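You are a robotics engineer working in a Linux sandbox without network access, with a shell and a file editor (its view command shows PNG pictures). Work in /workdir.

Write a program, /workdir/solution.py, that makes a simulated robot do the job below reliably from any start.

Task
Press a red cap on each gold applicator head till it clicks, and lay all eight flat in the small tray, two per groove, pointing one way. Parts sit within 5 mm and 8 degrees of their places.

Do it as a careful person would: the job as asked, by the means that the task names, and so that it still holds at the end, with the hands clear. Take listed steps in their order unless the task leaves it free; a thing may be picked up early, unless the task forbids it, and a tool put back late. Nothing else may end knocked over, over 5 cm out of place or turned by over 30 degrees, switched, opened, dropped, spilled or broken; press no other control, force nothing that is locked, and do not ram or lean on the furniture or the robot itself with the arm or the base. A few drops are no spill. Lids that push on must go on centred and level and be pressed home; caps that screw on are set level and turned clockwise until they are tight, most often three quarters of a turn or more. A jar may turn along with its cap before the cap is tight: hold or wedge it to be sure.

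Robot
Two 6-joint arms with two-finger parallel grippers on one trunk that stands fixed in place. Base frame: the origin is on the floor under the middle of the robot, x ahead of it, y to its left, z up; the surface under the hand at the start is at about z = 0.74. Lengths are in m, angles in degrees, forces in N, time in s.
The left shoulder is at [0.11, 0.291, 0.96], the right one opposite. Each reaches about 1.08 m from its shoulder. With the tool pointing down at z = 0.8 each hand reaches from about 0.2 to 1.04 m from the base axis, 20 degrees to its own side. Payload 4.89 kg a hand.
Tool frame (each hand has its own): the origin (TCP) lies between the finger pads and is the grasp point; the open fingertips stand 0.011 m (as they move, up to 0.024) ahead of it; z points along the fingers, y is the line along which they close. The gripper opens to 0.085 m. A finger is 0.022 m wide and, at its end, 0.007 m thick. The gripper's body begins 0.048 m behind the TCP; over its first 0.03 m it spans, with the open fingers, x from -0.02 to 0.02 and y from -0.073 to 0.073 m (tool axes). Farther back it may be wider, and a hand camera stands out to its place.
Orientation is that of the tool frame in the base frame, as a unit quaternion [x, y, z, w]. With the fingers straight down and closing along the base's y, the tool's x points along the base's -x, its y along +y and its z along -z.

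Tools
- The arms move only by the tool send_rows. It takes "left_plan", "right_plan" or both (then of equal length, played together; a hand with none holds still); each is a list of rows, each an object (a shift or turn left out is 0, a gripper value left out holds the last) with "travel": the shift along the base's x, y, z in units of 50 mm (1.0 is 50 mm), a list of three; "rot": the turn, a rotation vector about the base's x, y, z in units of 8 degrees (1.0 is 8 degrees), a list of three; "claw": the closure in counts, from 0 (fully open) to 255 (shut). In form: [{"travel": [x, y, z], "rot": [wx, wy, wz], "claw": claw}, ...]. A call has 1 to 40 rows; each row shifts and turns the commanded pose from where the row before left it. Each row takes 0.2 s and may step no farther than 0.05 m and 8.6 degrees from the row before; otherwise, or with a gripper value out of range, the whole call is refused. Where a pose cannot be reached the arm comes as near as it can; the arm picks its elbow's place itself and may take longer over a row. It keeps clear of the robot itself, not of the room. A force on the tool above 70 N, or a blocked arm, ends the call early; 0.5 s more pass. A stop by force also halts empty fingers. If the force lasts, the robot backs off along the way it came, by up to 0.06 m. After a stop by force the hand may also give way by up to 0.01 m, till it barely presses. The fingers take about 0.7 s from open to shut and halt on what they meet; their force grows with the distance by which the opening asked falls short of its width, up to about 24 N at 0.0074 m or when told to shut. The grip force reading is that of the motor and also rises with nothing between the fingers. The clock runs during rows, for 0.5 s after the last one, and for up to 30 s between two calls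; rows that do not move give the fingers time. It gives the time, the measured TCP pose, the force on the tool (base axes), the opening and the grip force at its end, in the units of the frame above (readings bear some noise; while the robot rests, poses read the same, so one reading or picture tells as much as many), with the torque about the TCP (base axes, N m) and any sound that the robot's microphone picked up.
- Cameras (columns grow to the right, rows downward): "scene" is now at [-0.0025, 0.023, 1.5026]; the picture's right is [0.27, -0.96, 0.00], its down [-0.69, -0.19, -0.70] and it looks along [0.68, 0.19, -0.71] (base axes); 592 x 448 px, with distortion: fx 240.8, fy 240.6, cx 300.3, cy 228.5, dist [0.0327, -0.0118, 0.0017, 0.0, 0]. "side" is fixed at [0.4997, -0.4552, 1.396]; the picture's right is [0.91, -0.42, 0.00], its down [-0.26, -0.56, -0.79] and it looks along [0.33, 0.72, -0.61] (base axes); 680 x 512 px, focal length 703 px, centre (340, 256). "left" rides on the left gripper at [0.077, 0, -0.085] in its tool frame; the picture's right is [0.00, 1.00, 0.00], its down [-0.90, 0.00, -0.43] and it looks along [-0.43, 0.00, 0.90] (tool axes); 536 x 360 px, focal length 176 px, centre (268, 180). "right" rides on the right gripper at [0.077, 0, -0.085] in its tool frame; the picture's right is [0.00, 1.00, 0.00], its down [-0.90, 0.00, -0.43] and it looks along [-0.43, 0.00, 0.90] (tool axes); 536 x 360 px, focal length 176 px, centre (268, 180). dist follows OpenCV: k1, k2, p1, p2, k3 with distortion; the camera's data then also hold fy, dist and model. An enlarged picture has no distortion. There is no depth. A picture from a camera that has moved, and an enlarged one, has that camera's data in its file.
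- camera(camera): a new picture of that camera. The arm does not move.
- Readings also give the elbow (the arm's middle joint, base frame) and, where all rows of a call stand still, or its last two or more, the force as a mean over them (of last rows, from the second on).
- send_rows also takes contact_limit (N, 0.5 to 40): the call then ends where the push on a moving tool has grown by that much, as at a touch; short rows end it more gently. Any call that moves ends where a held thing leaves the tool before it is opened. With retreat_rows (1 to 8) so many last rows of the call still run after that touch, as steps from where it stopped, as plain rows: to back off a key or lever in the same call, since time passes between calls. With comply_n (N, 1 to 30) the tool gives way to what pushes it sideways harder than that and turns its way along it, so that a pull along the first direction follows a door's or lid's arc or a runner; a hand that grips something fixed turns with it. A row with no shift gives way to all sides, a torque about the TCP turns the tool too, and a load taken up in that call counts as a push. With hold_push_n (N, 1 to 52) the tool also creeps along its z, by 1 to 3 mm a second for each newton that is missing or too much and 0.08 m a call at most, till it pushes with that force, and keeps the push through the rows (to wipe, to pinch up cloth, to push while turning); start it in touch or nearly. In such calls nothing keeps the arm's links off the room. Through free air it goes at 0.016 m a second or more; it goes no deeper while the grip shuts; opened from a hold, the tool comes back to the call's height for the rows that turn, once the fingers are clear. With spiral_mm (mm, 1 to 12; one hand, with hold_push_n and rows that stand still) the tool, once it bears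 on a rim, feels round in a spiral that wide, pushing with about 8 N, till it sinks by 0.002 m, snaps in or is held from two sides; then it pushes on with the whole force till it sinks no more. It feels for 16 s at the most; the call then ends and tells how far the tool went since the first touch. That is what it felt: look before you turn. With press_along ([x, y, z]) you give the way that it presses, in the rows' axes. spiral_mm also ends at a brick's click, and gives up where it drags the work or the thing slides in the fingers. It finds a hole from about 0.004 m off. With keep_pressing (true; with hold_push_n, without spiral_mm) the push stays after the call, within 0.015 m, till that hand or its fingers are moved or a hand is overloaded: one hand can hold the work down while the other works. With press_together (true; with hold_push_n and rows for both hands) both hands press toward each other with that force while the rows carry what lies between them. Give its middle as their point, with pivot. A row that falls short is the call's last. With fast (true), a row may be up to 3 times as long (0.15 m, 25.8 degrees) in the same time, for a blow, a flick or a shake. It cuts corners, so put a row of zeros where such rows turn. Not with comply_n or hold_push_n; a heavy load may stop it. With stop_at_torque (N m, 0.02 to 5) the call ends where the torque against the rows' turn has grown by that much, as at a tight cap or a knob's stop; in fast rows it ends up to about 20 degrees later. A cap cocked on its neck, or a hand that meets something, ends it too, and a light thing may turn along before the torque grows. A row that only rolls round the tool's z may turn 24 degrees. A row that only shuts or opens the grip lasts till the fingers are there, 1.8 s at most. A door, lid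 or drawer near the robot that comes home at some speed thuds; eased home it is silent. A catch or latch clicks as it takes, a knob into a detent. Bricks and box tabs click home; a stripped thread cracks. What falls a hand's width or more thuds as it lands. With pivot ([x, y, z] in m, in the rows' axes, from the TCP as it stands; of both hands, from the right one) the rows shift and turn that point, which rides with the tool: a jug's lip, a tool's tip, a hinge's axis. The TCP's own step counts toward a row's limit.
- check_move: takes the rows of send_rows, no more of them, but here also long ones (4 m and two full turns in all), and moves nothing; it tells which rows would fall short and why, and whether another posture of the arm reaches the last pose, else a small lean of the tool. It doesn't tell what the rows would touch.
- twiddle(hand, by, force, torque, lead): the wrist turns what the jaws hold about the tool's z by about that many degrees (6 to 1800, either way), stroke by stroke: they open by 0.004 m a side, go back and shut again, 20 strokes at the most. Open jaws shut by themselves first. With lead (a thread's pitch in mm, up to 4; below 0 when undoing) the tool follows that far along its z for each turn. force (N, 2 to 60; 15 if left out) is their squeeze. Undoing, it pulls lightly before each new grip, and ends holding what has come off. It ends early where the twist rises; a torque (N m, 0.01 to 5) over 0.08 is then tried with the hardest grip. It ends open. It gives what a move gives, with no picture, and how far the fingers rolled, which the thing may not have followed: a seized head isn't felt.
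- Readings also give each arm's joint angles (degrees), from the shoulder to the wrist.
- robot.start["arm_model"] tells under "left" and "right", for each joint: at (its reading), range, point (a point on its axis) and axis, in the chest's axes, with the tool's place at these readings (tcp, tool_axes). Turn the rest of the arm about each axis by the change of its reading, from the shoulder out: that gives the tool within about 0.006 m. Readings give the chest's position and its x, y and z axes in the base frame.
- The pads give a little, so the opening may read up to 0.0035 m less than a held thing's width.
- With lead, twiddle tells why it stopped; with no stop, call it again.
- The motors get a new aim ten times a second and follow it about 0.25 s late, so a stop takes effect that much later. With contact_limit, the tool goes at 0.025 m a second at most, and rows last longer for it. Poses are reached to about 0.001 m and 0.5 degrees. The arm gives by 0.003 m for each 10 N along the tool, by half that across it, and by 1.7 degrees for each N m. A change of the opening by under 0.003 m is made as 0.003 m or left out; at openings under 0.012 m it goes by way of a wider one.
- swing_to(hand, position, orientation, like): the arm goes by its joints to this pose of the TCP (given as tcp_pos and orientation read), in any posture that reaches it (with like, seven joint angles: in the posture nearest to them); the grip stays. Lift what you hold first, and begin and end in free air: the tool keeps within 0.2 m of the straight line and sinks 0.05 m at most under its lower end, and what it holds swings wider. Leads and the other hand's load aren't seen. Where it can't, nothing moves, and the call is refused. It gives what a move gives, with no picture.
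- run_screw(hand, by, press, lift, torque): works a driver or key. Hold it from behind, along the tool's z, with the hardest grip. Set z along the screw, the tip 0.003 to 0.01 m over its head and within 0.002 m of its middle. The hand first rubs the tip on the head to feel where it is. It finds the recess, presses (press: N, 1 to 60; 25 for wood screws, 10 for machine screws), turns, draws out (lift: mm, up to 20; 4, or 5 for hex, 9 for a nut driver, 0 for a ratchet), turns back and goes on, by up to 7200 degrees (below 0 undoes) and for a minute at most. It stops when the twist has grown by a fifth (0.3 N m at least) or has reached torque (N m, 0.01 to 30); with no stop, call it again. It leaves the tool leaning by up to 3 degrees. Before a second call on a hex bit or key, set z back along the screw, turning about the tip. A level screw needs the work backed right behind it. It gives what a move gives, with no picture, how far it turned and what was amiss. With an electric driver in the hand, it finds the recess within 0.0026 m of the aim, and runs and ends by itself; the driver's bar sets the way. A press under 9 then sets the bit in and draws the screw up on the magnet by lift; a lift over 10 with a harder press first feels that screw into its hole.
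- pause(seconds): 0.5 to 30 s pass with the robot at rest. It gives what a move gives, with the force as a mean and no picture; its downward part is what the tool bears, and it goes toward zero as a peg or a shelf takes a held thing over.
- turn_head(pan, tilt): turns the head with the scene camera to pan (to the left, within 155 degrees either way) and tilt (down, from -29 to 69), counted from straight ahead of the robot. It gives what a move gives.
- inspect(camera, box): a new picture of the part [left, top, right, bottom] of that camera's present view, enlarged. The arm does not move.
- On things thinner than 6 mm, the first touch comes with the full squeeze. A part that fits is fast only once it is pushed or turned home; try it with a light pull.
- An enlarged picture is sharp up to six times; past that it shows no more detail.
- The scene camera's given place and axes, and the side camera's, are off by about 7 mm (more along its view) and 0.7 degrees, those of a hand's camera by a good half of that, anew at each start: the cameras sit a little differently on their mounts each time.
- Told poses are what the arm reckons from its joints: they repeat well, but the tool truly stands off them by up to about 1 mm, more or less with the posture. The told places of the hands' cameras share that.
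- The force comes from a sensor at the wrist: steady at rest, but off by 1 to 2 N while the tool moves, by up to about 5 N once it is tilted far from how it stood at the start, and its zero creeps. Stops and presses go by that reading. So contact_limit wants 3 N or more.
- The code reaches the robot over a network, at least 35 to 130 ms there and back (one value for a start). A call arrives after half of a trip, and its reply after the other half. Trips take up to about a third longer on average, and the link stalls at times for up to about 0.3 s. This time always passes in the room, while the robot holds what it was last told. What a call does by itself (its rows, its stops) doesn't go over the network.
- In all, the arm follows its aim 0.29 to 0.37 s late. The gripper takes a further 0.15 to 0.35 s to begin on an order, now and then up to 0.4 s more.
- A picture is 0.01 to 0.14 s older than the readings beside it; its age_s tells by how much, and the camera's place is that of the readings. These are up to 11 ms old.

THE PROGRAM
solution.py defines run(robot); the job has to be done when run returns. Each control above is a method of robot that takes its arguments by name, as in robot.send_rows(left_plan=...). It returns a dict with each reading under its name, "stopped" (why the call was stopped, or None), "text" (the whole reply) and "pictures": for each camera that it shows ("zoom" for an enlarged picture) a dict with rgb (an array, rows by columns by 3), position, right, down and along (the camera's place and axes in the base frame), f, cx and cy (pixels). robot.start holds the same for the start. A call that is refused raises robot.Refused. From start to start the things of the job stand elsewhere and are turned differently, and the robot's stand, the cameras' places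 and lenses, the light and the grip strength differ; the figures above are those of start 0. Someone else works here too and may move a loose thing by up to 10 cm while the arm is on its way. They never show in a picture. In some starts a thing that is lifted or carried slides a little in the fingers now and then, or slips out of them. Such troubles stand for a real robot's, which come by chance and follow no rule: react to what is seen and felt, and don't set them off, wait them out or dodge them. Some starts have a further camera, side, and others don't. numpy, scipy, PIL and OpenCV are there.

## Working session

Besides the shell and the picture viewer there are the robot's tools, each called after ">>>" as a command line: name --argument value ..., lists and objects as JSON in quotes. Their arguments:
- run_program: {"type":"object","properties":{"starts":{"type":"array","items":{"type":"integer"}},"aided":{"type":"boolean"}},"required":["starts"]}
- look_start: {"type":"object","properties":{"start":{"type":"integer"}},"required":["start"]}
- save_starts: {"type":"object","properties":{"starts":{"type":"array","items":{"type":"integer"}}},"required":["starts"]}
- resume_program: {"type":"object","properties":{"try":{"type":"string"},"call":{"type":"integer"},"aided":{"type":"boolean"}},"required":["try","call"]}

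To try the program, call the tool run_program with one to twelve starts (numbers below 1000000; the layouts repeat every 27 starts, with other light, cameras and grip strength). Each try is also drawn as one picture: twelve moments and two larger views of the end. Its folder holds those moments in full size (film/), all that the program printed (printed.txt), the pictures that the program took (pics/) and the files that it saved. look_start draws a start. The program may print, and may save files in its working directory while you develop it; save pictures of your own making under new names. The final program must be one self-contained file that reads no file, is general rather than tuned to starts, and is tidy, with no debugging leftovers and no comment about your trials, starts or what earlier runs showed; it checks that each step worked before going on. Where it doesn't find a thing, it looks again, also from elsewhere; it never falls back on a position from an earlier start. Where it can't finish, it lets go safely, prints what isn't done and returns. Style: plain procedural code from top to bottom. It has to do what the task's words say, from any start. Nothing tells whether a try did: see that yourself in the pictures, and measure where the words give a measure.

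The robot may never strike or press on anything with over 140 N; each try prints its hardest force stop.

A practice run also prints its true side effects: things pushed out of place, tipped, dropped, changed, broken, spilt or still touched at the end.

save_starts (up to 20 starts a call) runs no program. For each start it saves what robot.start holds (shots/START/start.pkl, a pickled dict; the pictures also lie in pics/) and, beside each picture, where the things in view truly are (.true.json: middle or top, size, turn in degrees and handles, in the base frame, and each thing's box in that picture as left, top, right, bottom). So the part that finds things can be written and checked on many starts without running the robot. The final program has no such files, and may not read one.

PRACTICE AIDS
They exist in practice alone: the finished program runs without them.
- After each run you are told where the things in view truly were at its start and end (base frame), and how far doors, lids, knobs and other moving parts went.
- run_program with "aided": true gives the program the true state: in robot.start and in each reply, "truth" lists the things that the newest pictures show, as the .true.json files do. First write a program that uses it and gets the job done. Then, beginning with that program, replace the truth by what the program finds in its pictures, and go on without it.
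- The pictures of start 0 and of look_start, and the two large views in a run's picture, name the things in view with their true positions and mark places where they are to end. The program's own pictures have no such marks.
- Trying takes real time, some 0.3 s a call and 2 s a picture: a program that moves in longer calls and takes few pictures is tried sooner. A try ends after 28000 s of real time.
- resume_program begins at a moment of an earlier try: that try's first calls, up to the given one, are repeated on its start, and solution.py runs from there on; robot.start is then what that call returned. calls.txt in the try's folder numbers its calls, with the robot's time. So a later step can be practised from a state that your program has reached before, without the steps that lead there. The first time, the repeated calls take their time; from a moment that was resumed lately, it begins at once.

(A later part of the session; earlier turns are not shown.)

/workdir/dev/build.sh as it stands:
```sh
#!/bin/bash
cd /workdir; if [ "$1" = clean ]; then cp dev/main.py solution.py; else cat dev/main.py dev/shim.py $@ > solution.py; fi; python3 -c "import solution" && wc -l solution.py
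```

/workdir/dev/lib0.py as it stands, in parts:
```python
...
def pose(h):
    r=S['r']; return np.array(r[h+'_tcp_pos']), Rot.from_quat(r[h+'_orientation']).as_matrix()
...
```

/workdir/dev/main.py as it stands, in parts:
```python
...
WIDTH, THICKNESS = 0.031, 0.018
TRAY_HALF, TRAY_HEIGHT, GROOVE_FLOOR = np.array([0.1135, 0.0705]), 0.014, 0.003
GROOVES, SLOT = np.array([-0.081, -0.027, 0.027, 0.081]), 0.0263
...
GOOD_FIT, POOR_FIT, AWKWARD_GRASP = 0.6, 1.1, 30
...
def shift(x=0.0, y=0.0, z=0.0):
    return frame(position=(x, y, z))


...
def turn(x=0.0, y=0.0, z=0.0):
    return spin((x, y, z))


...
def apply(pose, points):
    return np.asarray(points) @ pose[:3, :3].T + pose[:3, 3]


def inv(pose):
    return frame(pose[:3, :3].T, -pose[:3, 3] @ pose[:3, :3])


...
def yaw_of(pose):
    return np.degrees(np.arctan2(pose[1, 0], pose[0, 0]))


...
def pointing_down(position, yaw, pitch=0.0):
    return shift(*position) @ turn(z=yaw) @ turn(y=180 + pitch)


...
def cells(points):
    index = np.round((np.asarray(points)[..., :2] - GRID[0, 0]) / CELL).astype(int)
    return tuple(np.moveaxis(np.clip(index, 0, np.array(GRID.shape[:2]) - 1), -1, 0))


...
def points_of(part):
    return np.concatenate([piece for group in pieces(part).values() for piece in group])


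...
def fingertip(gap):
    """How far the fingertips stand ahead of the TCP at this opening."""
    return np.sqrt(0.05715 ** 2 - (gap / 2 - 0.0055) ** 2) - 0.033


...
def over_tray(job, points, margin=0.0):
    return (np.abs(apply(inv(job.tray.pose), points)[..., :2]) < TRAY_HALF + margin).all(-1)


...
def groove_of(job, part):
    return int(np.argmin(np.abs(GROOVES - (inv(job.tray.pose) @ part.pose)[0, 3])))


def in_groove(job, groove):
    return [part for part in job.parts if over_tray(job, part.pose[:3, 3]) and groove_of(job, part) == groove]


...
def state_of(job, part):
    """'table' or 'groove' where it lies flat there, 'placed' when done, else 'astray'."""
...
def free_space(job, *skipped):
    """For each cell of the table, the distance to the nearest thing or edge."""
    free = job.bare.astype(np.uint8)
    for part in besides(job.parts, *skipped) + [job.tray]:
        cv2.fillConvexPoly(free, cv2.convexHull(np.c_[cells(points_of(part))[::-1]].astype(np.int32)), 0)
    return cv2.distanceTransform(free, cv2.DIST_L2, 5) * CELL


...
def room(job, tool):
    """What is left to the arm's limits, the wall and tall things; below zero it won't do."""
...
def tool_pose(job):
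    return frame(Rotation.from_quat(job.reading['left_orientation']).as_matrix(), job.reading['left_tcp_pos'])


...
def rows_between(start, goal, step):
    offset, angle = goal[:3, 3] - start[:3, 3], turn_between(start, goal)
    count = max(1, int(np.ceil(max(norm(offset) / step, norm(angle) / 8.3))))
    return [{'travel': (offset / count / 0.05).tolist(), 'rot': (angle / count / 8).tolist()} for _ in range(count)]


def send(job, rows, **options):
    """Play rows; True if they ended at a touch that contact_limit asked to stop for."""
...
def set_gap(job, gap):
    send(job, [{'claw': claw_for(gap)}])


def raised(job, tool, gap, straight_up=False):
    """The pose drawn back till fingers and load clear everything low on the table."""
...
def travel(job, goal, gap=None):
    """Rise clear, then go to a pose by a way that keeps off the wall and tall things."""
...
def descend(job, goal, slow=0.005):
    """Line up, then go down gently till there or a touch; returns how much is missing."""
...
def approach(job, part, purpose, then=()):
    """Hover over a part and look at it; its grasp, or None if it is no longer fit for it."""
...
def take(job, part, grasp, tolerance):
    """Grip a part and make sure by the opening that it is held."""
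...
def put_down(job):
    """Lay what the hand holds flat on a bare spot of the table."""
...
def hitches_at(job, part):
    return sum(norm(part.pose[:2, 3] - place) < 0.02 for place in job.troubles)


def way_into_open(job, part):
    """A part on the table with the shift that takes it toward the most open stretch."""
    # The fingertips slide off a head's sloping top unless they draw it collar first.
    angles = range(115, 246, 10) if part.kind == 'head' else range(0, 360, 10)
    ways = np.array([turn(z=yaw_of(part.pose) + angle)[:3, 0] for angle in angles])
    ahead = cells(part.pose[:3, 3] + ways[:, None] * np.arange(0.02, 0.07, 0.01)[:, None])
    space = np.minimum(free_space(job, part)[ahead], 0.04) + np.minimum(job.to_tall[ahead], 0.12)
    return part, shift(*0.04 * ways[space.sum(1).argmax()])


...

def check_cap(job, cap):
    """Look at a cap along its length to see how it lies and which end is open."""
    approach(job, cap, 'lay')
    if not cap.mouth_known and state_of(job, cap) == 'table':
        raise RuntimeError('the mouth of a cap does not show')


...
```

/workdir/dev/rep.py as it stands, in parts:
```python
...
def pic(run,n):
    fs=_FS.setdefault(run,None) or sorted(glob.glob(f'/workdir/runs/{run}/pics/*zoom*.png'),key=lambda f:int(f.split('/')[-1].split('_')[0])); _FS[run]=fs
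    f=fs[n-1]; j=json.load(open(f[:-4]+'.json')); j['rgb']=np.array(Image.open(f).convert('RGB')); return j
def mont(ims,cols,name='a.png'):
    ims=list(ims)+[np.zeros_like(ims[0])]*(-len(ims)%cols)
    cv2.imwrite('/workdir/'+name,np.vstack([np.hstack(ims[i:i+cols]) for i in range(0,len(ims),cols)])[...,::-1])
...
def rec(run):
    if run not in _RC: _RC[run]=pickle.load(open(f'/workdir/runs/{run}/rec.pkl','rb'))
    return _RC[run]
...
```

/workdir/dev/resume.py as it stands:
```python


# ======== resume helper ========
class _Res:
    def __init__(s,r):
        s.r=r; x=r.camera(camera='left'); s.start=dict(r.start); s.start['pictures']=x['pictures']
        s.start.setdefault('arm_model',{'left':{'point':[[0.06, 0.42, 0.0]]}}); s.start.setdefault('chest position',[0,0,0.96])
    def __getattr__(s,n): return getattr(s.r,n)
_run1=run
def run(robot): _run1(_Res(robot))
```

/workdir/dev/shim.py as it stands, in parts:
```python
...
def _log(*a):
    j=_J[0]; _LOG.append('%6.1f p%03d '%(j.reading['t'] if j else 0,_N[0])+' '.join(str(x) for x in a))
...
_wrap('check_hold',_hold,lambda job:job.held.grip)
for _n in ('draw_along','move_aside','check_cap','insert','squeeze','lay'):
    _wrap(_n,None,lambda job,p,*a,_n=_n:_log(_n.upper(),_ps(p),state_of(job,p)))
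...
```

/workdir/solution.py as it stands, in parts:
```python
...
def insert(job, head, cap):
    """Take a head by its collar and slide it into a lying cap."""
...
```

>>> resume_program --try "036_start702" --call 519 --aided true

```text
start 702: the program ran to its end; ended at 1438 s after 282 calls; force stops 0; side effects: none; picture: runs/037_start702/film.png
truly, at the start (base frame, m): small grooved tray middle [0.672, 0.231, 0.747], turned -89.0 degrees; gold applicator head middle [0.768, 0.378, 0.747], turned 66.0 degrees; gold applicator head middle [0.592, 0.114, 0.747], turned 163.0 degrees; gold applicator head middle [0.599, 0.386, 0.747], turned 157.0 degrees; gold applicator head middle [0.877, 0.15, 0.747], turned 109.0 degrees; gold applicator head middle [0.718, 0.045, 0.747], turned -5.0 degrees; gold applicator head middle [0.78, 0.118, 0.747], turned 180.0 degrees; gold applicator head middle [0.659, 0.082, 0.747], turned -168.0 degrees; gold applicator head middle [0.836, 0.361, 0.747], turned 169.0 degrees; red cap middle [0.752, 0.26, 0.752], turned 1.0 degrees; red cap middle [0.753, 0.206, 0.752], turned 1.0 degrees; red cap middle [0.698, 0.259, 0.752], turned 1.0 degrees; red cap middle [0.699, 0.201, 0.752], turned 1.0 degrees; red cap middle [0.644, 0.259, 0.752], turned 1.0 degrees; red cap middle [0.645, 0.203, 0.752], turned 1.0 degrees; red cap middle [0.59, 0.255, 0.752], turned 1.0 degrees
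truly, at the end (base frame, m): small grooved tray middle [0.677, 0.21, 0.747], turned -94.0 degrees; gold applicator head middle [0.652, 0.241, 0.752], turned -4.0 degrees; gold applicator head middle [0.595, 0.193, 0.752], turned -4.0 degrees; gold applicator head middle [0.703, 0.185, 0.752], turned -4.0 degrees; gold applicator head middle [0.706, 0.238, 0.752], turned -4.0 degrees; gold applicator head middle [0.756, 0.181, 0.753], turned -4.0 degrees; gold applicator head middle [0.76, 0.234, 0.752], turned -4.0 degrees; gold applicator head middle [0.598, 0.244, 0.752], turned -4.0 degrees; gold applicator head middle [0.649, 0.188, 0.752], turned -4.0 degrees; red cap middle [0.755, 0.174, 0.753], turned -4.0 degrees; red cap middle [0.759, 0.227, 0.752], turned -4.0 degrees; red cap middle [0.702, 0.178, 0.752], turned -4.0 degrees; red cap middle [0.705, 0.231, 0.752], turned -4.0 degrees; red cap middle [0.648, 0.181, 0.752], turned -4.0 degrees; red cap middle [0.651, 0.234, 0.752], turned -4.0 degrees; red cap middle [0.594, 0.186, 0.752], turned -4.0 degrees
Hitch: the fingers met something on the way down
Hitch: moving things aside has not helped
Hitch: the fingers met something on the way down
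Hitch: the fingers met something on the way down
Hitch: the fingers met something on the way down
Hitch: moving things aside has not helped
Hitch: the fingers met something on the way down
Hitch: the fingers met something on the way down
Hitch: the fingers met something on the way down
Hitch: moving things aside has not helped
All eight heads are capped and lie in the tray.
```

```bash
cd /workdir && grep -v "        pair" runs/037_start702/log.txt | cut -c1-200 | head -50
```

```text
 941.4 p001 seek tray[674.3 229.7 740. ] yaw 0.4 up 1.00 out 0.0 err 0.63
 950.1 p001    descend missing 7.8 err [ 0.3 -0.1  7.9] F [-0.5, -0.4, 0.5]
 950.1 p001 table 739.8
 972.8 p009 calibrated [-2.4, 0.53, -2.41, 0.09, 0.02, -0.63] tray[671.4 228.1 739.8] yaw 1.1 up 1.00 out 0.0 err inf cpu 0.8
 993.3 p015 SURVEY tray[671.8 227.9 739.8] yaw 1.1 up 1.00 out 0.0 err 0.14 wall [  0. 100.] 0.684 {'head': 2, 'cap': 2, 'pair': 6} cpu 12.2
 993.3 p015        cap[753.3 209.4 751.8] yaw -89.2 up 1.00 out 0.0 err 0.16 groove
 993.3 p015        cap[752.4 257.  751.8] yaw -89.0 up 1.00 out 0.0 err 0.24 groove
 993.3 p015        head[717.8  44.1 746.6] yaw -95.3 up 0.99 out 0.0 err 0.15 table
 993.3 p015        head[780.4 117.7 746.6] yaw 89.7 up 0.99 out 0.0 err 0.15 table
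 993.3 p015 MOVE_ASIDE cap[753.3 209.4 751.8] yaw -89.2 up 1.00 out 0.0 err 0.16 groove
 997.4 p016   examine cap[753.8 209.2 751.8] yaw -88.7 up 1.00 out 0.0 err 0.32 groove moved [ 0.5 -0.2  0. ] 0.5   TRUE-est [-0.8  0.8  0.2] dyaw -0.3 tilt 90 (est 90)
 997.4 p016 DRAW_ALONG cap[753.8 209.2 751.8] yaw -88.7 up 1.00 out 0.0 err 0.32 groove
1003.7 p016    descend missing 5.0 err [0.1 0.4 5. ] F [0.0, 0.0, 1.3]
1006.6 p016 MOVE_ASIDE cap[753.9 202.  751.8] yaw -88.7 up 1.00 out 0.0 err 0.32 groove
1008.2 p017   examine cap[753.6 203.7 751.8] yaw -89.9 up 1.00 out 0.0 err 0.26 groove moved [-0.4  1.7  0. ] 1.3   TRUE-est [0.4 0.3 0.2] dyaw -0.1 tilt 90 (est 90)
1008.2 p017   grasp cost 17.3 open 47.5 lean [ 0. -5.] roll 7 room 64 q7 8.1
1012.9 p017    descend missing 4.8 err [-0.3 -0.3  4.9] F [0.0, 0.0, 0.7]
1012.9 p017 !! in straddle : the fingers met something on the way down 
1024.8 p023 SURVEY tray[672.7 224.1 739.8] yaw 0.0 up 1.00 out 0.0 err 0.14 wall [  0. 100.] 0.684 {'head': 2, 'cap': 2, 'pair': 6} cpu 2.4
1024.8 p023        cap[753.8 203.9 751.8] yaw -90.1 up 1.00 out 0.0 err 0.16 groove
1024.8 p023        cap[753.8 251.8 751.8] yaw -89.9 up 1.00 out 0.0 err 0.12 groove
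1024.8 p023        head[717.9  44.3 746.6] yaw -95.3 up 0.99 out 0.0 err 0.15 table
1024.8 p023        head[780.5 117.9 746.6] yaw 89.7 up 0.99 out 0.0 err 0.15 table
1024.8 p023 MOVE_ASIDE cap[753.8 251.8 751.8] yaw -89.9 up 1.00 out 0.0 err 0.12 groove
1028.8 p024   examine cap[754.  251.6 751.8] yaw -89.9 up 1.00 out 0.0 err 0.34 groove moved [ 0.2 -0.2  0. ] 0.1   TRUE-est [0.  0.4 0.2] dyaw -0.1 tilt 90 (est 90)
1028.8 p024 DRAW_ALONG cap[753.8 203.9 751.8] yaw -90.1 up 1.00 out 0.0 err 0.16 groove
1035.3 p024    descend missing 5.1 err [-0.2 -0.3  5.1] F [-0.1, -0.3, 1.0]
1038.2 p024 MOVE_ASIDE cap[754.  251.6 751.8] yaw -89.9 up 1.00 out 0.0 err 0.34 groove
1040.0 p025   examine cap[755.  245.7 751.8] yaw -90.7 up 1.00 out 0.0 err 0.19 groove moved [ 1.  -5.9  0. ] 0.9   TRUE-est [-0.   0.3  0.2] dyaw -0.3 tilt 90 (est 90)
1040.0 p025 DRAW_ALONG cap[755.  245.7 751.8] yaw -90.7 up 1.00 out 0.0 err 0.19 groove
1046.2 p025    descend missing 4.9 err [ 0.1 -0.6  4.9] F [-0.3, 0.0, 1.3]
1060.9 p031 SURVEY tray[673.8 223.2 739.8] yaw -0.1 up 1.00 out 0.0 err 0.14 wall [  0. 100.] 0.684 {'head': 2, 'cap': 2, 'pair': 6} cpu 2.5
1060.9 p031        cap[754.9 202.5 751.8] yaw -90.2 up 1.00 out 0.0 err 0.15 groove
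1060.9 p031        cap[755.  250.9 751.8] yaw -90.1 up 1.00 out 0.0 err 0.14 groove
1060.9 p031        head[717.5  44.4 746.6] yaw -95.3 up 0.99 out 0.0 err 0.15 table
1060.9 p031        head[780.1 118.  746.6] yaw 89.6 up 0.99 out 0.0 err 0.15 table
1060.9 p031 MOVE_ASIDE cap[754.9 202.5 751.8] yaw -90.2 up 1.00 out 0.0 err 0.15 groove
1064.9 p032   examine cap[755.3 202.2 751.8] yaw -90.0 up 1.00 out 0.0 err 0.31 groove moved [ 0.4 -0.3  0. ] 0.2   TRUE-est [-0.3  0.8  0.2] dyaw -0.0 tilt 90 (est 90)
1064.9 p032   grasp cost 78.1 open 56.0 lean [ 0. -0.] roll 7 room 72 q7 6.4
1068.6 p032    descend missing 4.0 err [ 0.1 -0.5  4.1] F [-0.1, 0.0, 0.8]
1068.6 p032 !! in straddle : the fingers met something on the way down 
1080.7 p038 SURVEY tray[674.2 223.  739.8] yaw -0.1 up 1.00 out 0.0 err 0.13 wall [  0. 100.] 0.684 {'head': 2, 'cap': 2, 'pair': 6} cpu 2.4
1080.7 p038        cap[755.3 202.3 751.8] yaw -90.2 up 1.00 out 0.0 err 0.13 groove
1080.7 p038        cap[755.4 250.7 751.8] yaw -89.9 up 1.00 out 0.0 err 0.12 groove
1080.7 p038        head[717.9  44.  746.6] yaw -95.2 up 0.99 out 0.0 err 0.15 table
1080.7 p038        head[780.6 117.7 746.6] yaw 89.6 up 0.99 out 0.0 err 0.15 table
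1080.7 p038 MOVE_ASIDE cap[755.4 250.7 751.8] yaw -89.9 up 1.00 out 0.0 err 0.12 groove
1084.8 p039   examine cap[755.7 250.5 751.8] yaw -89.9 up 1.00 out 0.0 err 0.33 groove moved [ 0.3 -0.2  0. ] 0.0   TRUE-est [0.3 0.5 0.2] dyaw -0.1 tilt 90 (est 90)
1084.8 p039   grasp cost 53.1 open 56.0 lean [ 0. -0.] roll 3 room 72 q7 2.8
1088.9 p039    descend missing 3.9 err [ 0.2 -0.   4. ] F [-0.2, 0.4, 1.2]
```

```bash
cd /workdir/dev && python3 - <<'E'
s=open('main.py').read()
old=s[s.index('def way_into_open(job, part):'):s.index('def check_cap(job, cap):')]
new='''def touch_top(job, crest, yaws, gap, way=np.eye(4)):
    """Set the fingertips on the top of something, as upright as room allows before and after a shift."""
    options = [pointing_down(crest, yaw, pitch) @ shift(z=-fingertip(gap))
               for pitch in (0, 5, -5, 10, -10, 15, -15, 20, -20) for yaw in yaws]
    tool = next((tool for tool in options if min(room(job, tool), room(job, way @ tool)) > 0), None)
    if tool is None:
        raise RuntimeError('a part cannot be reached')
    travel(job, raised(job, tool, gap), gap)
    descend(job, tool @ shift(z=0.004), slow=0.01)
    send(job, [{}] * 6, hold_push_n=4)


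def draw_out(job, part):
    """Draw a hemmed-in part toward the most open stretch of table, under the shut fingertips."""
    # The fingertips slide off a head's sloping top unless they draw it collar first.
    angles = range(115, 246, 10) if part.kind == 'head' else range(0, 360, 10)
    ways = np.array([turn(z=yaw_of(part.pose) + angle)[:3, 0] for angle in angles])
    ahead = cells(part.pose[:3, 3] + ways[:, None] * np.arange(0.02, 0.07, 0.01)[:, None])
    space = np.minimum(free_space(job, part)[ahead], 0.04) + np.minimum(job.to_tall[ahead], 0.12)
    way = shift(*0.04 * ways[space.sum(1).argmax()])
    crest = np.r_[apply(part.pose, [-0.016 * (part.kind == 'head'), 0, 0])[:2], points_of(part)[:, 2].max()]
    touch_top(job, crest, sorted(range(-180, 180, 30), key=abs), 0.0, way)
    send(job, rows_between(tool_pose(job), way @ tool_pose(job), 0.003), hold_push_n=3)
    part.pose = way @ part.pose


def joint_in_groove(job, part):
    """The middle and width of the gap between two parts that lie low in this part's groove, or None."""
    inside = in_groove(job, groove_of(job, part))
    if len(inside) != 2 or any(p.pose[2, 3] > job.table + 0.015 for p in inside):
        return None
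    right, left = sorted((apply(inv(job.tray.pose), points_of(p))[:, 1] for p in inside), key=np.mean)
    return (left.min() + right.max()) / 2, left.min() - right.max()


def spread(job, part, middle, width):
    """Set a fingertip on each of two parts that lie close in a groove, and open the hand to part them."""
    groove, yaw = groove_of(job, part), yaw_of(job.tray.pose)
    crest = apply(job.tray.pose, [GROOVES[groove], middle, GROOVE_FLOOR + THICKNESS])
    touch_top(job, crest, (yaw, yaw + 180), 0.018)
    _log('   pressing', job.reading['left_wrist_force'], job.reading['left_tcp_pos'], middle, width)
    set_gap(job, 0.018 + 0.015 - width)
    _log('   pressing', job.reading['left_wrist_force'], job.reading['left_tcp_pos'])
    raise RuntimeError('spread')


def move_aside(job, part):
    """Bring a part from a groove or an awkward place to a bare spot."""
    state = state_of(job, part)
    grasp = approach(job, part, 'move')
    # Where every grasp is awkward, making room and grasping all the same are tried by turns.
    awkward = grasp is None or (grasp.cost > AWKWARD_GRASP and hitches_at(job, part) % 2 == 0)
    if state_of(job, part) != state:
        return
    joint = joint_in_groove(job, part)
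    if awkward and not over_tray(job, part.pose[:3, 3]):
        draw_out(job, part)
    elif awkward and joint and joint[1] < 0.011:
        spread(job, part, *joint)
    elif grasp:
        take(job, part, grasp, 0.015)
        put_down(job)


'''
s=s.replace(old,new)
open('main.py','w').write(s)
s=open('shim.py').read()
s=s.replace("for _n in ('draw_along',","for _n in ('draw_out','spread',")
open('shim.py','w').write(s)
E
cd ..; echo "MAX_HITCHES=3" > dev/few.py; bash dev/build.sh dev/resume.py dev/few.py
```

```text
1502 solution.py
```

>>> resume_program --try "036_start702" --call 519 --aided true

```text
start 702: the program ran to its end; ended at 1066 s after 69 calls; force stops 0; side effects: none; picture: runs/038_start702/film.png
truly, at the start (base frame, m): small grooved tray middle [0.672, 0.231, 0.747], turned -89.0 degrees; gold applicator head middle [0.768, 0.378, 0.747], turned 66.0 degrees; gold applicator head middle [0.592, 0.114, 0.747], turned 163.0 degrees; gold applicator head middle [0.599, 0.386, 0.747], turned 157.0 degrees; gold applicator head middle [0.877, 0.15, 0.747], turned 109.0 degrees; gold applicator head middle [0.718, 0.045, 0.747], turned -5.0 degrees; gold applicator head middle [0.78, 0.118, 0.747], turned 180.0 degrees; gold applicator head middle [0.659, 0.082, 0.747], turned -168.0 degrees; gold applicator head middle [0.836, 0.361, 0.747], turned 169.0 degrees; red cap middle [0.752, 0.26, 0.752], turned 1.0 degrees; red cap middle [0.753, 0.206, 0.752], turned 1.0 degrees; red cap middle [0.698, 0.259, 0.752], turned 1.0 degrees; red cap middle [0.699, 0.201, 0.752], turned 1.0 degrees; red cap middle [0.644, 0.259, 0.752], turned 1.0 degrees; red cap middle [0.645, 0.203, 0.752], turned 1.0 degrees;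 red cap middle [0.59, 0.255, 0.752], turned 1.0 degrees
truly, at the end (base frame, m): small grooved tray middle [0.673, 0.231, 0.747], turned -89.0 degrees; gold applicator head middle [0.592, 0.207, 0.752], turned 2.0 degrees; gold applicator head middle [0.7, 0.208, 0.752], turned 1.0 degrees; gold applicator head middle [0.699, 0.262, 0.752], turned 1.0 degrees; gold applicator head middle [0.718, 0.045, 0.747], turned -5.0 degrees; gold applicator head middle [0.78, 0.118, 0.747], turned 180.0 degrees; red cap middle [0.753, 0.261, 0.752], turned 1.0 degrees; red cap middle [0.754, 0.213, 0.752], turned 1.0 degrees; red cap middle [0.7, 0.201, 0.752], turned 1.0 degrees; red cap middle [0.699, 0.254, 0.752], turned 1.0 degrees; red cap middle [0.646, 0.2, 0.752], turned 1.0 degrees; red cap middle [0.645, 0.253, 0.752], turned 1.0 degrees; red cap middle [0.592, 0.2, 0.752], turned 1.0 degrees; red cap middle [0.591, 0.251, 0.752], turned 1.0 degrees; leaflet middle [1.041, 0.147, 0.873], turned -90.0 degrees; blending stick carton middle [0.626, -0.115, 0.75], turned -6.0 degrees
truly, parts that move: red sample box right front ear turns from 90 (shut) to 0 (open) degrees: -0 at the start, -0 to -0 on the way, -0 at the end
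Hitch: spread
Hitch: spread
Hitch: the fingers met something on the way down
Not done: 2 of the 8 capped heads are not in their places in the tray.
```

```bash
cd /workdir && grep -v "        pair\|        head" runs/038_start702/log.txt | cut -c1-200 | head -40
```

```text
 941.4 p001 seek tray[674.3 229.8 740. ] yaw 0.4 up 1.00 out 0.0 err 0.63
 950.0 p001    descend missing 8.0 err [ 0.6 -0.1  8. ] F [-0.3, -0.5, 0.7]
 950.0 p001 table 740.0
 972.8 p009 calibrated [-2.85, 0.76, -2.64, 0.12, 0.14, -0.65] tray[671.5 228.3 740. ] yaw 1.1 up 1.00 out 0.0 err inf cpu 0.9
1006.1 p015 SURVEY tray[671.4 228.1 740. ] yaw 1.2 up 1.00 out 0.0 err 0.15 wall [  0. 100.] 0.684 {'head': 2, 'cap': 2, 'pair': 6} cpu 25.2
1006.1 p015        cap[752.9 209.8 752. ] yaw -88.8 up 1.00 out 0.0 err 0.14 groove
1006.1 p015        cap[752.  257.3 752. ] yaw -88.8 up 1.00 out 0.0 err 0.25 groove
1006.1 p015 MOVE_ASIDE cap[752.9 209.8 752. ] yaw -88.8 up 1.00 out 0.0 err 0.14 groove
1010.1 p016   examine cap[753.4 209.3 752. ] yaw -88.8 up 1.00 out 0.0 err 0.33 groove moved [ 0.5 -0.5  0. ] 0.0   TRUE-est [-0.4  0.7 -0. ] dyaw -0.2 tilt 90 (est 90)
1010.1 p016 SPREAD cap[753.4 209.3 752. ] yaw -88.8 up 1.00 out 0.0 err 0.33 groove
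1015.8 p016    descend missing 4.4 err [-0.2 -0.5  4.4] F [-0.3, -0.1, 1.3]
1017.7 p016    pressing [-0.4, 0.1, 3.5] [0.7522, 0.2327, 0.7854] 0.003534359616664512 0.005999934664070616
1019.0 p016    gap asked 27.0 got 26.4 force 0.0
1019.0 p016    pressing [-0.5, -0.8, 4.4] [0.7522, 0.2325, 0.7851]
1019.0 p016 !! in spread : spread 
1031.1 p022 SURVEY tray[671.4 228.9 740. ] yaw 1.4 up 1.00 out 0.0 err 0.13 wall [ -0.7 100. ] 0.680 {'head': 2, 'cap': 2, 'pair': 6} cpu 2.6
1031.1 p022        cap[753. 211. 752.] yaw -88.6 up 1.00 out 0.0 err 0.14 groove
1031.1 p022        cap[751.9 258.7 752. ] yaw -88.6 up 1.00 out 0.0 err 0.14 groove
1031.1 p022 MOVE_ASIDE cap[751.9 258.7 752. ] yaw -88.6 up 1.00 out 0.0 err 0.14 groove
1035.1 p023   examine cap[752.6 258.3 752. ] yaw -88.6 up 1.00 out 0.0 err 0.34 groove moved [ 0.7 -0.4  0. ] 0.0   TRUE-est [ 0.4  0.7 -0. ] dyaw -0.4 tilt 90 (est 90)
1035.1 p023 SPREAD cap[752.6 258.3 752. ] yaw -88.6 up 1.00 out 0.0 err 0.34 groove
1041.4 p023    descend missing 4.2 err [ 0.1 -0.5  4.2] F [-0.4, 0.2, 1.3]
1043.3 p023    pressing [-0.8, 0.1, 3.5] [0.7524, 0.234, 0.7852] 0.0037303452944024984 0.005282289733891665
1044.6 p023    gap asked 27.7 got 27.2 force 0.1
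1044.6 p023    pressing [-0.6, -0.7, 4.3] [0.7524, 0.2338, 0.7848]
1044.6 p023 !! in spread : spread 
1056.3 p029 SURVEY tray[671.7 229.6 740. ] yaw 1.7 up 1.00 out 0.0 err 0.18 wall [ -0.9 100. ] 0.679 {'head': 2, 'cap': 2, 'pair': 6} cpu 2.1
1056.3 p029        cap[753.4 211.9 752. ] yaw -88.3 up 1.00 out 0.0 err 0.11 groove
1056.3 p029        cap[752.  260.3 752. ] yaw -88.4 up 1.00 out 0.0 err 0.12 groove
1056.3 p029 MOVE_ASIDE cap[753.4 211.9 752. ] yaw -88.3 up 1.00 out 0.0 err 0.11 groove
1060.2 p030   examine cap[754.2 211.6 752. ] yaw -88.5 up 1.00 out 0.0 err 0.31 groove moved [ 0.7 -0.4  0. ] 0.2   TRUE-est [-0.2  1.4 -0. ] dyaw -0.5 tilt 90 (est 90)
1060.2 p030   grasp cost 53.1 open 56.0 lean [ 0. -0.] roll 8 room 72 q7 7.5
1064.5 p030    descend missing 3.4 err [0.  0.3 3.5] F [0.0, 0.4, 1.3]
1064.5 p030 !! in straddle : the fingers met something on the way down 
1064.5 p030 real 128 cpu 34
```

```bash
cd /workdir && ls dev; for r in runs/02[3-6]*; do if ! diff -q <(sed -n '/^def holds/,/^def spare_height/p' $r/solution.py) <(sed -n '/^def holds/,/^def spare_height/p' dev/main_028.py) >/dev/null; then echo $r; fi; done | head -30; sed -n '/^def holds/,/^def spare_height/p' runs/024_start513/solution.py; python3 - <<'E'
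import sys; sys.path.insert(0,'dev')
from rep import *
run='032_start608'; R=rec(run)
ns=[r['n'] for r in R if r['who']=='follow_tray'][:1]+[r['n'] for r in R if r['who']=='examine' and r['subject'].kind=='cap' and r['subject'].pose[2,3]>0.75][:4]
print(ns); mont([cv2.resize(pic(run,n)['rgb'],(670,450)) for n in ns[:1]+ns[2:5]],2)
E
```

```text
build.sh
cal.pkl
col.py
dragforce.py
dragtest.py
faults.py
faults2.py
few.py
lg.sh
lib0.py
main.py
main_021.py
main_022.py
main_023.py
main_024pre.py
main_027.py
main_028.py
main_032.py
main_035.py
mont.py
mont2.py
ortho.py
rep.py
resume.py
shim.py
stat.py
stats.npy
t1.py
t10.py
t11.py
t12.py
t13.py
t14.py
t15.py
t16.py
t17.py
t18.py
t19.py
t2.py
t20.py
t21.py
t22.py
t23.py
t24.py
t25.py
t26.py
t27.py
t3.py
t30.py
t31.py
t32.py
t33.py
t34.py
t35.py
t36.py
t37.py
t4.py
t5.py
t6.py
t7.py
t8.py
t9.py
v1.py
v2.py
v3.py
v4.py
vis0.py
runs/024_start513
runs/024_start515
runs/024_start517
runs/024_start518
runs/024_start520
runs/024_start521
runs/024_start522
runs/024_start523
runs/026_start0
def holds(part, purpose):
    """Ways to hold a part: closing axis, width, point on its x, least and wanted depth, cost."""
    middle = -0.012 if part.kind == 'head' else 0.0
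    if purpose == 'insert':
        return [(1, WIDTH, -LENGTH['head'] / 2, 0.002, 0.0045, 0)]
    if purpose == 'lay':
        return [(1, WIDTH, 0.0, 0.002, 0.0025, 0)]
    if purpose == 'squeeze':
        return [(0, length(part), 0.0, 0.004, 0.007, 0)]
    return [(1, WIDTH, middle, 0.0015, 0.005, 0), (2, THICKNESS, middle, 0.002, 0.005, 8),
            (0, length(part), 0.0, 0.002 if part.kind == 'head' else -0.005, 0.005, 6),
            (1, WIDTH, middle, -0.004, 0.005, 28)]


def spare_height(job, tool, gap, widest=None):
[31, 22, 29, 43, 49]
```

View /workdir/a.png

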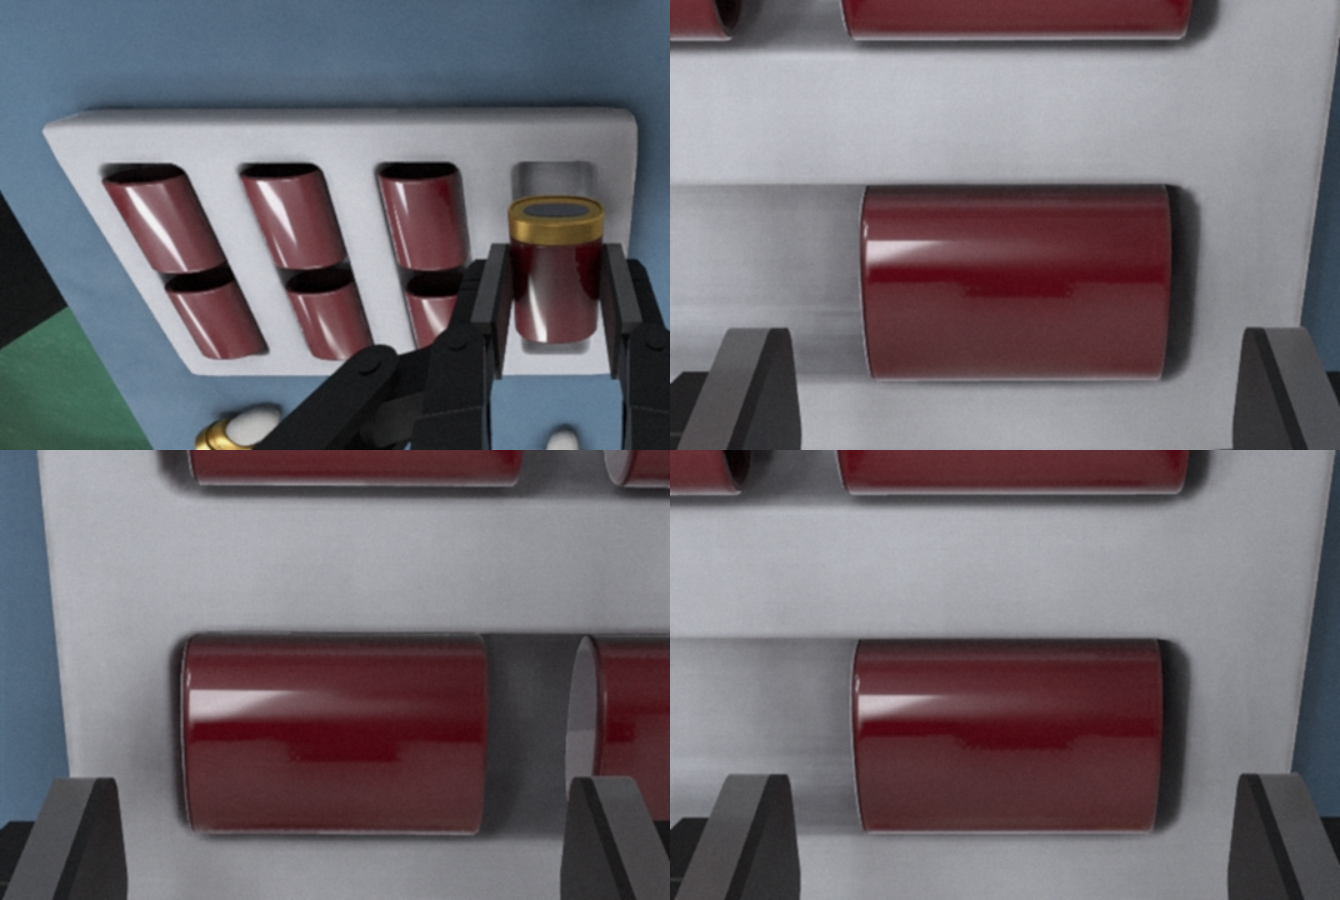

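```bash
cd /workdir && cp dev/main.py dev/main_exp038.py && cp dev/main_035.py dev/main.py && wc dev/main.py && cat dev/build.sh && sed -n 1,330p dev/main.py
```

```text
 1381  8111 64701 dev/main.py
#!/bin/bash
cd /workdir; if [ "$1" = clean ]; then cp dev/main.py solution.py; else cat dev/main.py dev/shim.py $@ > solution.py; fi; python3 -c "import solution" && wc -l solution.py
"""Press a red cap on each of eight gold heads and lay them in the grooved tray.

The left arm does the work, guided by its hand camera. For each part it lifts a cap
out of its groove onto the table, slides a head into it, squeezes the two end to end
till they click, and lays them in an emptied groove. Every step is checked; after a
hitch the table is surveyed anew and the work goes on from what is seen.

Lengths are in m and angles in degrees; outline errors are in mm. Poses are 4x4
matrices. A part's frame sits in its middle, with x toward the tip or closed end,
y across its width and z through its thickness.
"""
import itertools
from types import SimpleNamespace

import cv2
import numpy as np
from scipy import ndimage
from scipy.optimize import least_squares, linear_sum_assignment
from scipy.spatial.transform import Rotation

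COUNT = 8
LENGTH = {'head': 0.044, 'cap': 0.042, 'pair': 0.050}
WIDTH, THICKNESS = 0.031, 0.018
TRAY_HALF, TRAY_HEIGHT, GROOVE_FLOOR = np.array([0.1135, 0.0705]), 0.014, 0.003
GROOVES, SLOT = np.array([-0.081, -0.027, 0.027, 0.081]), 0.0263
OPEN = 0.0853
# The instruction cards behind the work lean back by at least this much for their height.
CARD_SLOPE = 0.45
CELL = 0.004
GRID = np.stack(np.meshgrid(np.arange(0.1, 1.4, CELL), np.arange(-0.6, 1.1, CELL), indexing='ij'), -1)
ON_PLANE, SLIDING, TIPPING, ANY_WAY = [0, 1, 5], [0, 1], [0, 1, 2, 4], [0, 1, 2, 3, 4, 5]
GOOD_FIT, POOR_FIT, AWKWARD_GRASP = 0.6, 1.1, 30
MAX_STEPS, MAX_HITCHES = 160, 40
# A failed check raises the first; a picture with no usable outline may raise the others.
HITCHES = (RuntimeError, ValueError, cv2.error)


# ---------------------------------------------------------------- geometry

def frame(rotation=np.eye(3), position=(0, 0, 0)):
    pose = np.eye(4)
    pose[:3, :3], pose[:3, 3] = rotation, position
    return pose


def shift(x=0.0, y=0.0, z=0.0):
    return frame(position=(x, y, z))


def spin(vector):
    return frame(cv2.Rodrigues(np.radians(np.asarray(vector, float)))[0])


def turn(x=0.0, y=0.0, z=0.0):
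    return spin((x, y, z))


def turn_between(first, second):
    return Rotation.from_matrix(second[:3, :3] @ first[:3, :3].T).as_rotvec(degrees=True)


def apply(pose, points):
    return np.asarray(points) @ pose[:3, :3].T + pose[:3, 3]


def inv(pose):
    return frame(pose[:3, :3].T, -pose[:3, 3] @ pose[:3, :3])


def norm(vector):
    return np.linalg.norm(vector, axis=-1)


def wrap(angle, period=360):
    return (angle + period / 2) % period - period / 2


def yaw_of(pose):
    return np.degrees(np.arctan2(pose[1, 0], pose[0, 0]))


def lean_of(tool):
    """The turn that takes a tool pointing straight down to this tool's slant."""
    axis = np.array([tool[1, 2], -tool[0, 2], 0])
    return axis / max(norm(axis), 1e-9) * np.degrees(np.arccos(np.clip(-tool[2, 2], -1, 1)))


def pointing_down(position, yaw, pitch=0.0):
    return shift(*position) @ turn(z=yaw) @ turn(y=180 + pitch)


def corners(*ranges):
    return np.array(list(itertools.product(*ranges)), float)


def cells(points):
    index = np.round((np.asarray(points)[..., :2] - GRID[0, 0]) / CELL).astype(int)
    return tuple(np.moveaxis(np.clip(index, 0, np.array(GRID.shape[:2]) - 1), -1, 0))


# ---------------------------------------------------------------- shapes

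def ovals(sections, power):
    """Points round oval sections, each given as (place, width, thickness) in mm."""
    angle = np.radians(np.arange(0, 360, 15))
    y, z = (np.sign(c) * np.abs(c) ** (2 / power) / 2 for c in (np.cos(angle), np.sin(angle)))
    return np.concatenate([np.c_[np.full(len(y), x), w * y, t * z] for x, w, t in sections]) / 1000


def tray_rim(inset, height):
    angle = np.radians([0, 30, 60, 90])
    arc = TRAY_HALF - 0.007 + (0.007 - inset) * np.c_[np.cos(angle), np.sin(angle)]
    return np.concatenate([np.c_[arc * signs, np.full(4, height)] for signs in corners((-1, 1), (-1, 1))])


CAP = ovals([(-x, 30, 17) for x in (0, 14, 28, 42)], 2.6)
COLLAR = ovals([(0, 31, 18), (7.7, 31, 18)], 2.2)
NECK = ovals([(7.7, 27.3, 15.6), (13, 27.3, 15.6), (16, 25.5, 13.9)], 2.2)
TIP = ovals([(16, 19.6, 11.5), (23, 20.7, 12.1), (29.3, 20, 11.7), (34.5, 18, 10.5), (38.7, 14.8, 8.7),
             (41.5, 11, 6.5), (43.2, 6.9, 4), (44, 0, 0)], 2)
TRAY = np.r_[tray_rim(0, 0), tray_rim(0.0008, 0.0124)]


def new_part(kind, pose, out=0.0):
    """A head, a cap, the tray, or a pair whose head stands `out` short of home."""
    return SimpleNamespace(kind=kind, pose=pose, out=out, error=np.inf, mouth_known=False, clicked=False)


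def besides(parts, *skipped):
    return [part for part in parts if not any(part is other for other in skipped)]


def length(part):
    return LENGTH[part.kind] + part.out


def pieces(part):
    """The part's convex pieces in the base frame, by colour."""
    if part.kind == 'tray':
        return {'white': [apply(part.pose, TRAY)]}
    base, end = (part.pose @ shift(sign * length(part) / 2) for sign in (-1, 1))
    found = {}
    if part.kind != 'head':
        found['red'] = [apply(end, CAP)]
    if part.kind != 'cap':
        found['gold'] = [apply(base, COLLAR), apply(base, NECK)]
    if part.kind == 'head':
        found['white'] = [apply(base, TIP)]
    return found


def points_of(part):
    return np.concatenate([piece for group in pieces(part).values() for piece in group])


def lying(kind):
    """How a part lies on a level surface; a bare head rests on its collar and tip."""
    return shift(z=0.0068) @ turn(y=8.7) if kind == 'head' else shift(z=THICKNESS / 2)


def resting(kind):
    """All the ways a part can rest on a level surface: flat, on its narrow side, on end."""
    narrow = shift(z=0.012) @ turn(y=14) if kind == 'head' else shift(z=WIDTH / 2)
    ends = (-90, 90) if kind == 'pair' else (-90,)
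    return [lying(kind), narrow @ turn(x=90)] + [shift(z=LENGTH[kind] / 2) @ turn(y=end) for end in ends]


def fingertip(gap):
    """How far the fingertips stand ahead of the TCP at this opening."""
    return np.sqrt(0.05715 ** 2 - (gap / 2 - 0.0055) ** 2) - 0.033


def tip_corners(gap, widest=None):
    half = (widest or gap) / 2 + 0.007
    return corners((-0.011, 0.011), (-half, -gap / 2, gap / 2, half), [fingertip(gap)])


def hand_boxes(gap):
    """Fingertips, fingers, links, body and camera as boxes in the tool frame."""
    half, tip = gap / 2, fingertip(gap)
    return np.array([[(-0.011, -half - 0.007, tip - 0.006), (0.011, half + 0.007, tip)],
                     [(-0.011, -half - 0.013, tip - 0.038), (0.011, half + 0.013, tip - 0.006)],
                     [(-0.020, -half - 0.032, -0.060), (0.020, half + 0.032, tip - 0.038)],
                     [(-0.045, -0.073, -0.200), (0.045, 0.073, -0.060)],
                     [(0.045, -0.030, -0.125), (0.105, 0.030, -0.065)]])


HAND = np.concatenate([corners(*box.T) for box in hand_boxes(0.06)])


# ---------------------------------------------------------------- where things lie

def over_tray(job, points, margin=0.0):
    return (np.abs(apply(inv(job.tray.pose), points)[..., :2]) < TRAY_HALF + margin).all(-1)


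def settled(job):
    """The parts that lie flat in the grooves."""
    return [part for part in job.parts if state_of(job, part) in ('groove', 'placed')]


def groove_of(job, part):
    return int(np.argmin(np.abs(GROOVES - (inv(job.tray.pose) @ part.pose)[0, 3])))


def in_groove(job, groove):
    return [part for part in job.parts if over_tray(job, part.pose[:3, 3]) and groove_of(job, part) == groove]


def slot_pose(job, groove, along):
    """A finished part in a groove, its gold end toward the tray's left."""
    return job.tray.pose @ shift(GROOVES[groove], along, GROOVE_FLOOR) @ turn(z=-90) @ lying('pair')


def state_of(job, part):
    """'table' or 'groove' where it lies flat there, 'placed' when done, else 'astray'."""
    local = inv(job.tray.pose) @ part.pose @ inv(lying(part.kind))
    x, y, z = local[:3, 3]
    if local[2, 2] < np.cos(np.radians(7)):
        return 'astray'
    if not over_tray(job, part.pose[:3, 3]):
        return 'table' if abs(z) < 0.003 else 'astray'
    if (np.abs(GROOVES - x).min() > 0.0045 or abs(y) > 0.037 or abs(z - GROOVE_FLOOR) > 0.003
            or abs(wrap(yaw_of(local) + 90, 180)) > 7 or part.kind == 'head'):
        return 'astray'
    if part.kind == 'cap' or part.out > 0.004 or abs(wrap(yaw_of(local) + 90)) > 7:
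        return 'groove'
    # The first part in a groove also has to leave room for the second.
    tolerance = 0.005 if len(in_groove(job, groove_of(job, part))) > 1 else 0.0035
    return 'placed' if abs(abs(y) - SLOT) < tolerance else 'groove'


def sunk_in_tray(job, part):
    """Whether its pose would put a part inside the tray's rim or ridges."""
    points = points_of(part)
    x, y, z = apply(inv(job.tray.pose), points).T
    grooved = (np.abs(x[:, None] - GROOVES).min(1) < 0.021) & (np.abs(y) < 0.061)
    return bool((over_tray(job, points, -0.002) & ~grooved & (z < TRAY_HEIGHT / 2)).any())


def free_space(job, *skipped):
    """For each cell of the table, the distance to the nearest thing or edge."""
    free = job.bare.astype(np.uint8)
    for part in besides(job.parts, *skipped) + [job.tray]:
        cv2.fillConvexPoly(free, cv2.convexHull(np.c_[cells(points_of(part))[::-1]].astype(np.int32)), 0)
    return cv2.distanceTransform(free, cv2.DIST_L2, 5) * CELL


def lane_width(space, places, yaw):
    """The free half-width along the lane that capping a head there takes up."""
    along = np.outer([-0.06, -0.03, 0, 0.025], turn(z=yaw)[:2, 0])
    return space[cells(np.asarray(places)[..., None, :2] + along)].min(-1)


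def obstacles(job, part):
    """Points on the low things round a part."""
    found = [points_of(other) for other in besides(job.parts, part)] + [job.clutter]
    if not over_tray(job, part.pose[:3, 3], 0.005):
        top = corners(*(np.linspace(-half, half, 40) for half in TRAY_HALF), [TRAY_HEIGHT])
        found.append(apply(job.tray.pose, top))
    found = np.concatenate(found)
    return found[norm(found[:, :2] - part.pose[:2, 3]) < 0.12]


def clearance(tool, gap, points):
    """How far the hand stays from these points; below zero where it would hit one."""
    boxes = hand_boxes(gap)
    local = apply(inv(tool), points)[:, None]
    beyond = np.maximum(boxes[:, 0] - local, local - boxes[:, 1])
    return (norm(np.maximum(beyond, 0)) + np.minimum(beyond.max(-1), 0)).min(initial=1.0)


def arm_posture(job, tool):
    """The forearm's end and the roll of the last joint for a pose of the tool."""
    wrist = tool[:3, 3] - 0.242 * tool[:3, 2]
    offset = wrist[:2] - job.shoulder[:2]
    heading = np.arctan2(offset[1], offset[0]) + np.arcsin(min(1.0, 0.134 / norm(offset)))
    side = np.array([-np.sin(heading), np.cos(heading), 0])
    link = np.cross(tool[:3, 2], side)
    link /= norm(link)
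    return wrist - 0.1 * link + 0.127 * side, np.degrees(np.arctan2(-link @ tool[:3, 1], -link @ tool[:3, 0]))


def room(job, tool):
    """What is left to the arm's limits, the wall and tall things; below zero it won't do."""
    forearm, roll = arm_posture(job, tool)
    reach = norm(forearm - job.shoulder)
    hand = apply(tool, HAND)
    height = hand[:, 2] - job.table
    normal, wall = job.wall
    tall = np.where(height < 0.31, CARD_SLOPE * height + job.to_tall[cells(hand)], 1.0)
    return min(0.814 - reach, reach - 0.17, (169 - abs(roll)) * 0.003, wall - forearm[:2] @ normal - 0.072,
               wall - (hand[:, :2] @ normal).max() - 0.015, tall.min() - 0.009, height[-8:].min() - 0.03)


# ---------------------------------------------------------------- moving

def tool_pose(job):
    return frame(Rotation.from_quat(job.reading['left_orientation']).as_matrix(), job.reading['left_tcp_pos'])


def finger_gap(job):
    return job.reading['left_finger_gap']


def claw_for(gap):
    return float(np.clip((OPEN - gap) / 0.000333, 0, 255))


def rows_between(start, goal, step):
    offset, angle = goal[:3, 3] - start[:3, 3], turn_between(start, goal)
    count = max(1, int(np.ceil(max(norm(offset) / step, norm(angle) / 8.3))))
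    return [{'travel': (offset / count / 0.05).tolist(), 'rot': (angle / count / 8).tolist()} for _ in range(count)]


def send(job, rows, **options):
    """Play rows; True if they ended at a touch that contact_limit asked to stop for."""
    for first in range(0, len(rows), 40):
        job.reading = job.robot.send_rows(left_plan=rows[first:first + 40], **options)
        stopped = job.reading['stopped']
        if job.held and finger_gap(job) < job.held.asked + 0.001:
            job.failed_grasps.append(job.held.taken_at)
            job.held = None
            raise RuntimeError('the part slipped out of the fingers')
        if stopped and (not options or 'left the tool' in stopped or 'blocked' in stopped):
            raise RuntimeError(stopped)
        if stopped:
            return True
    return False
```

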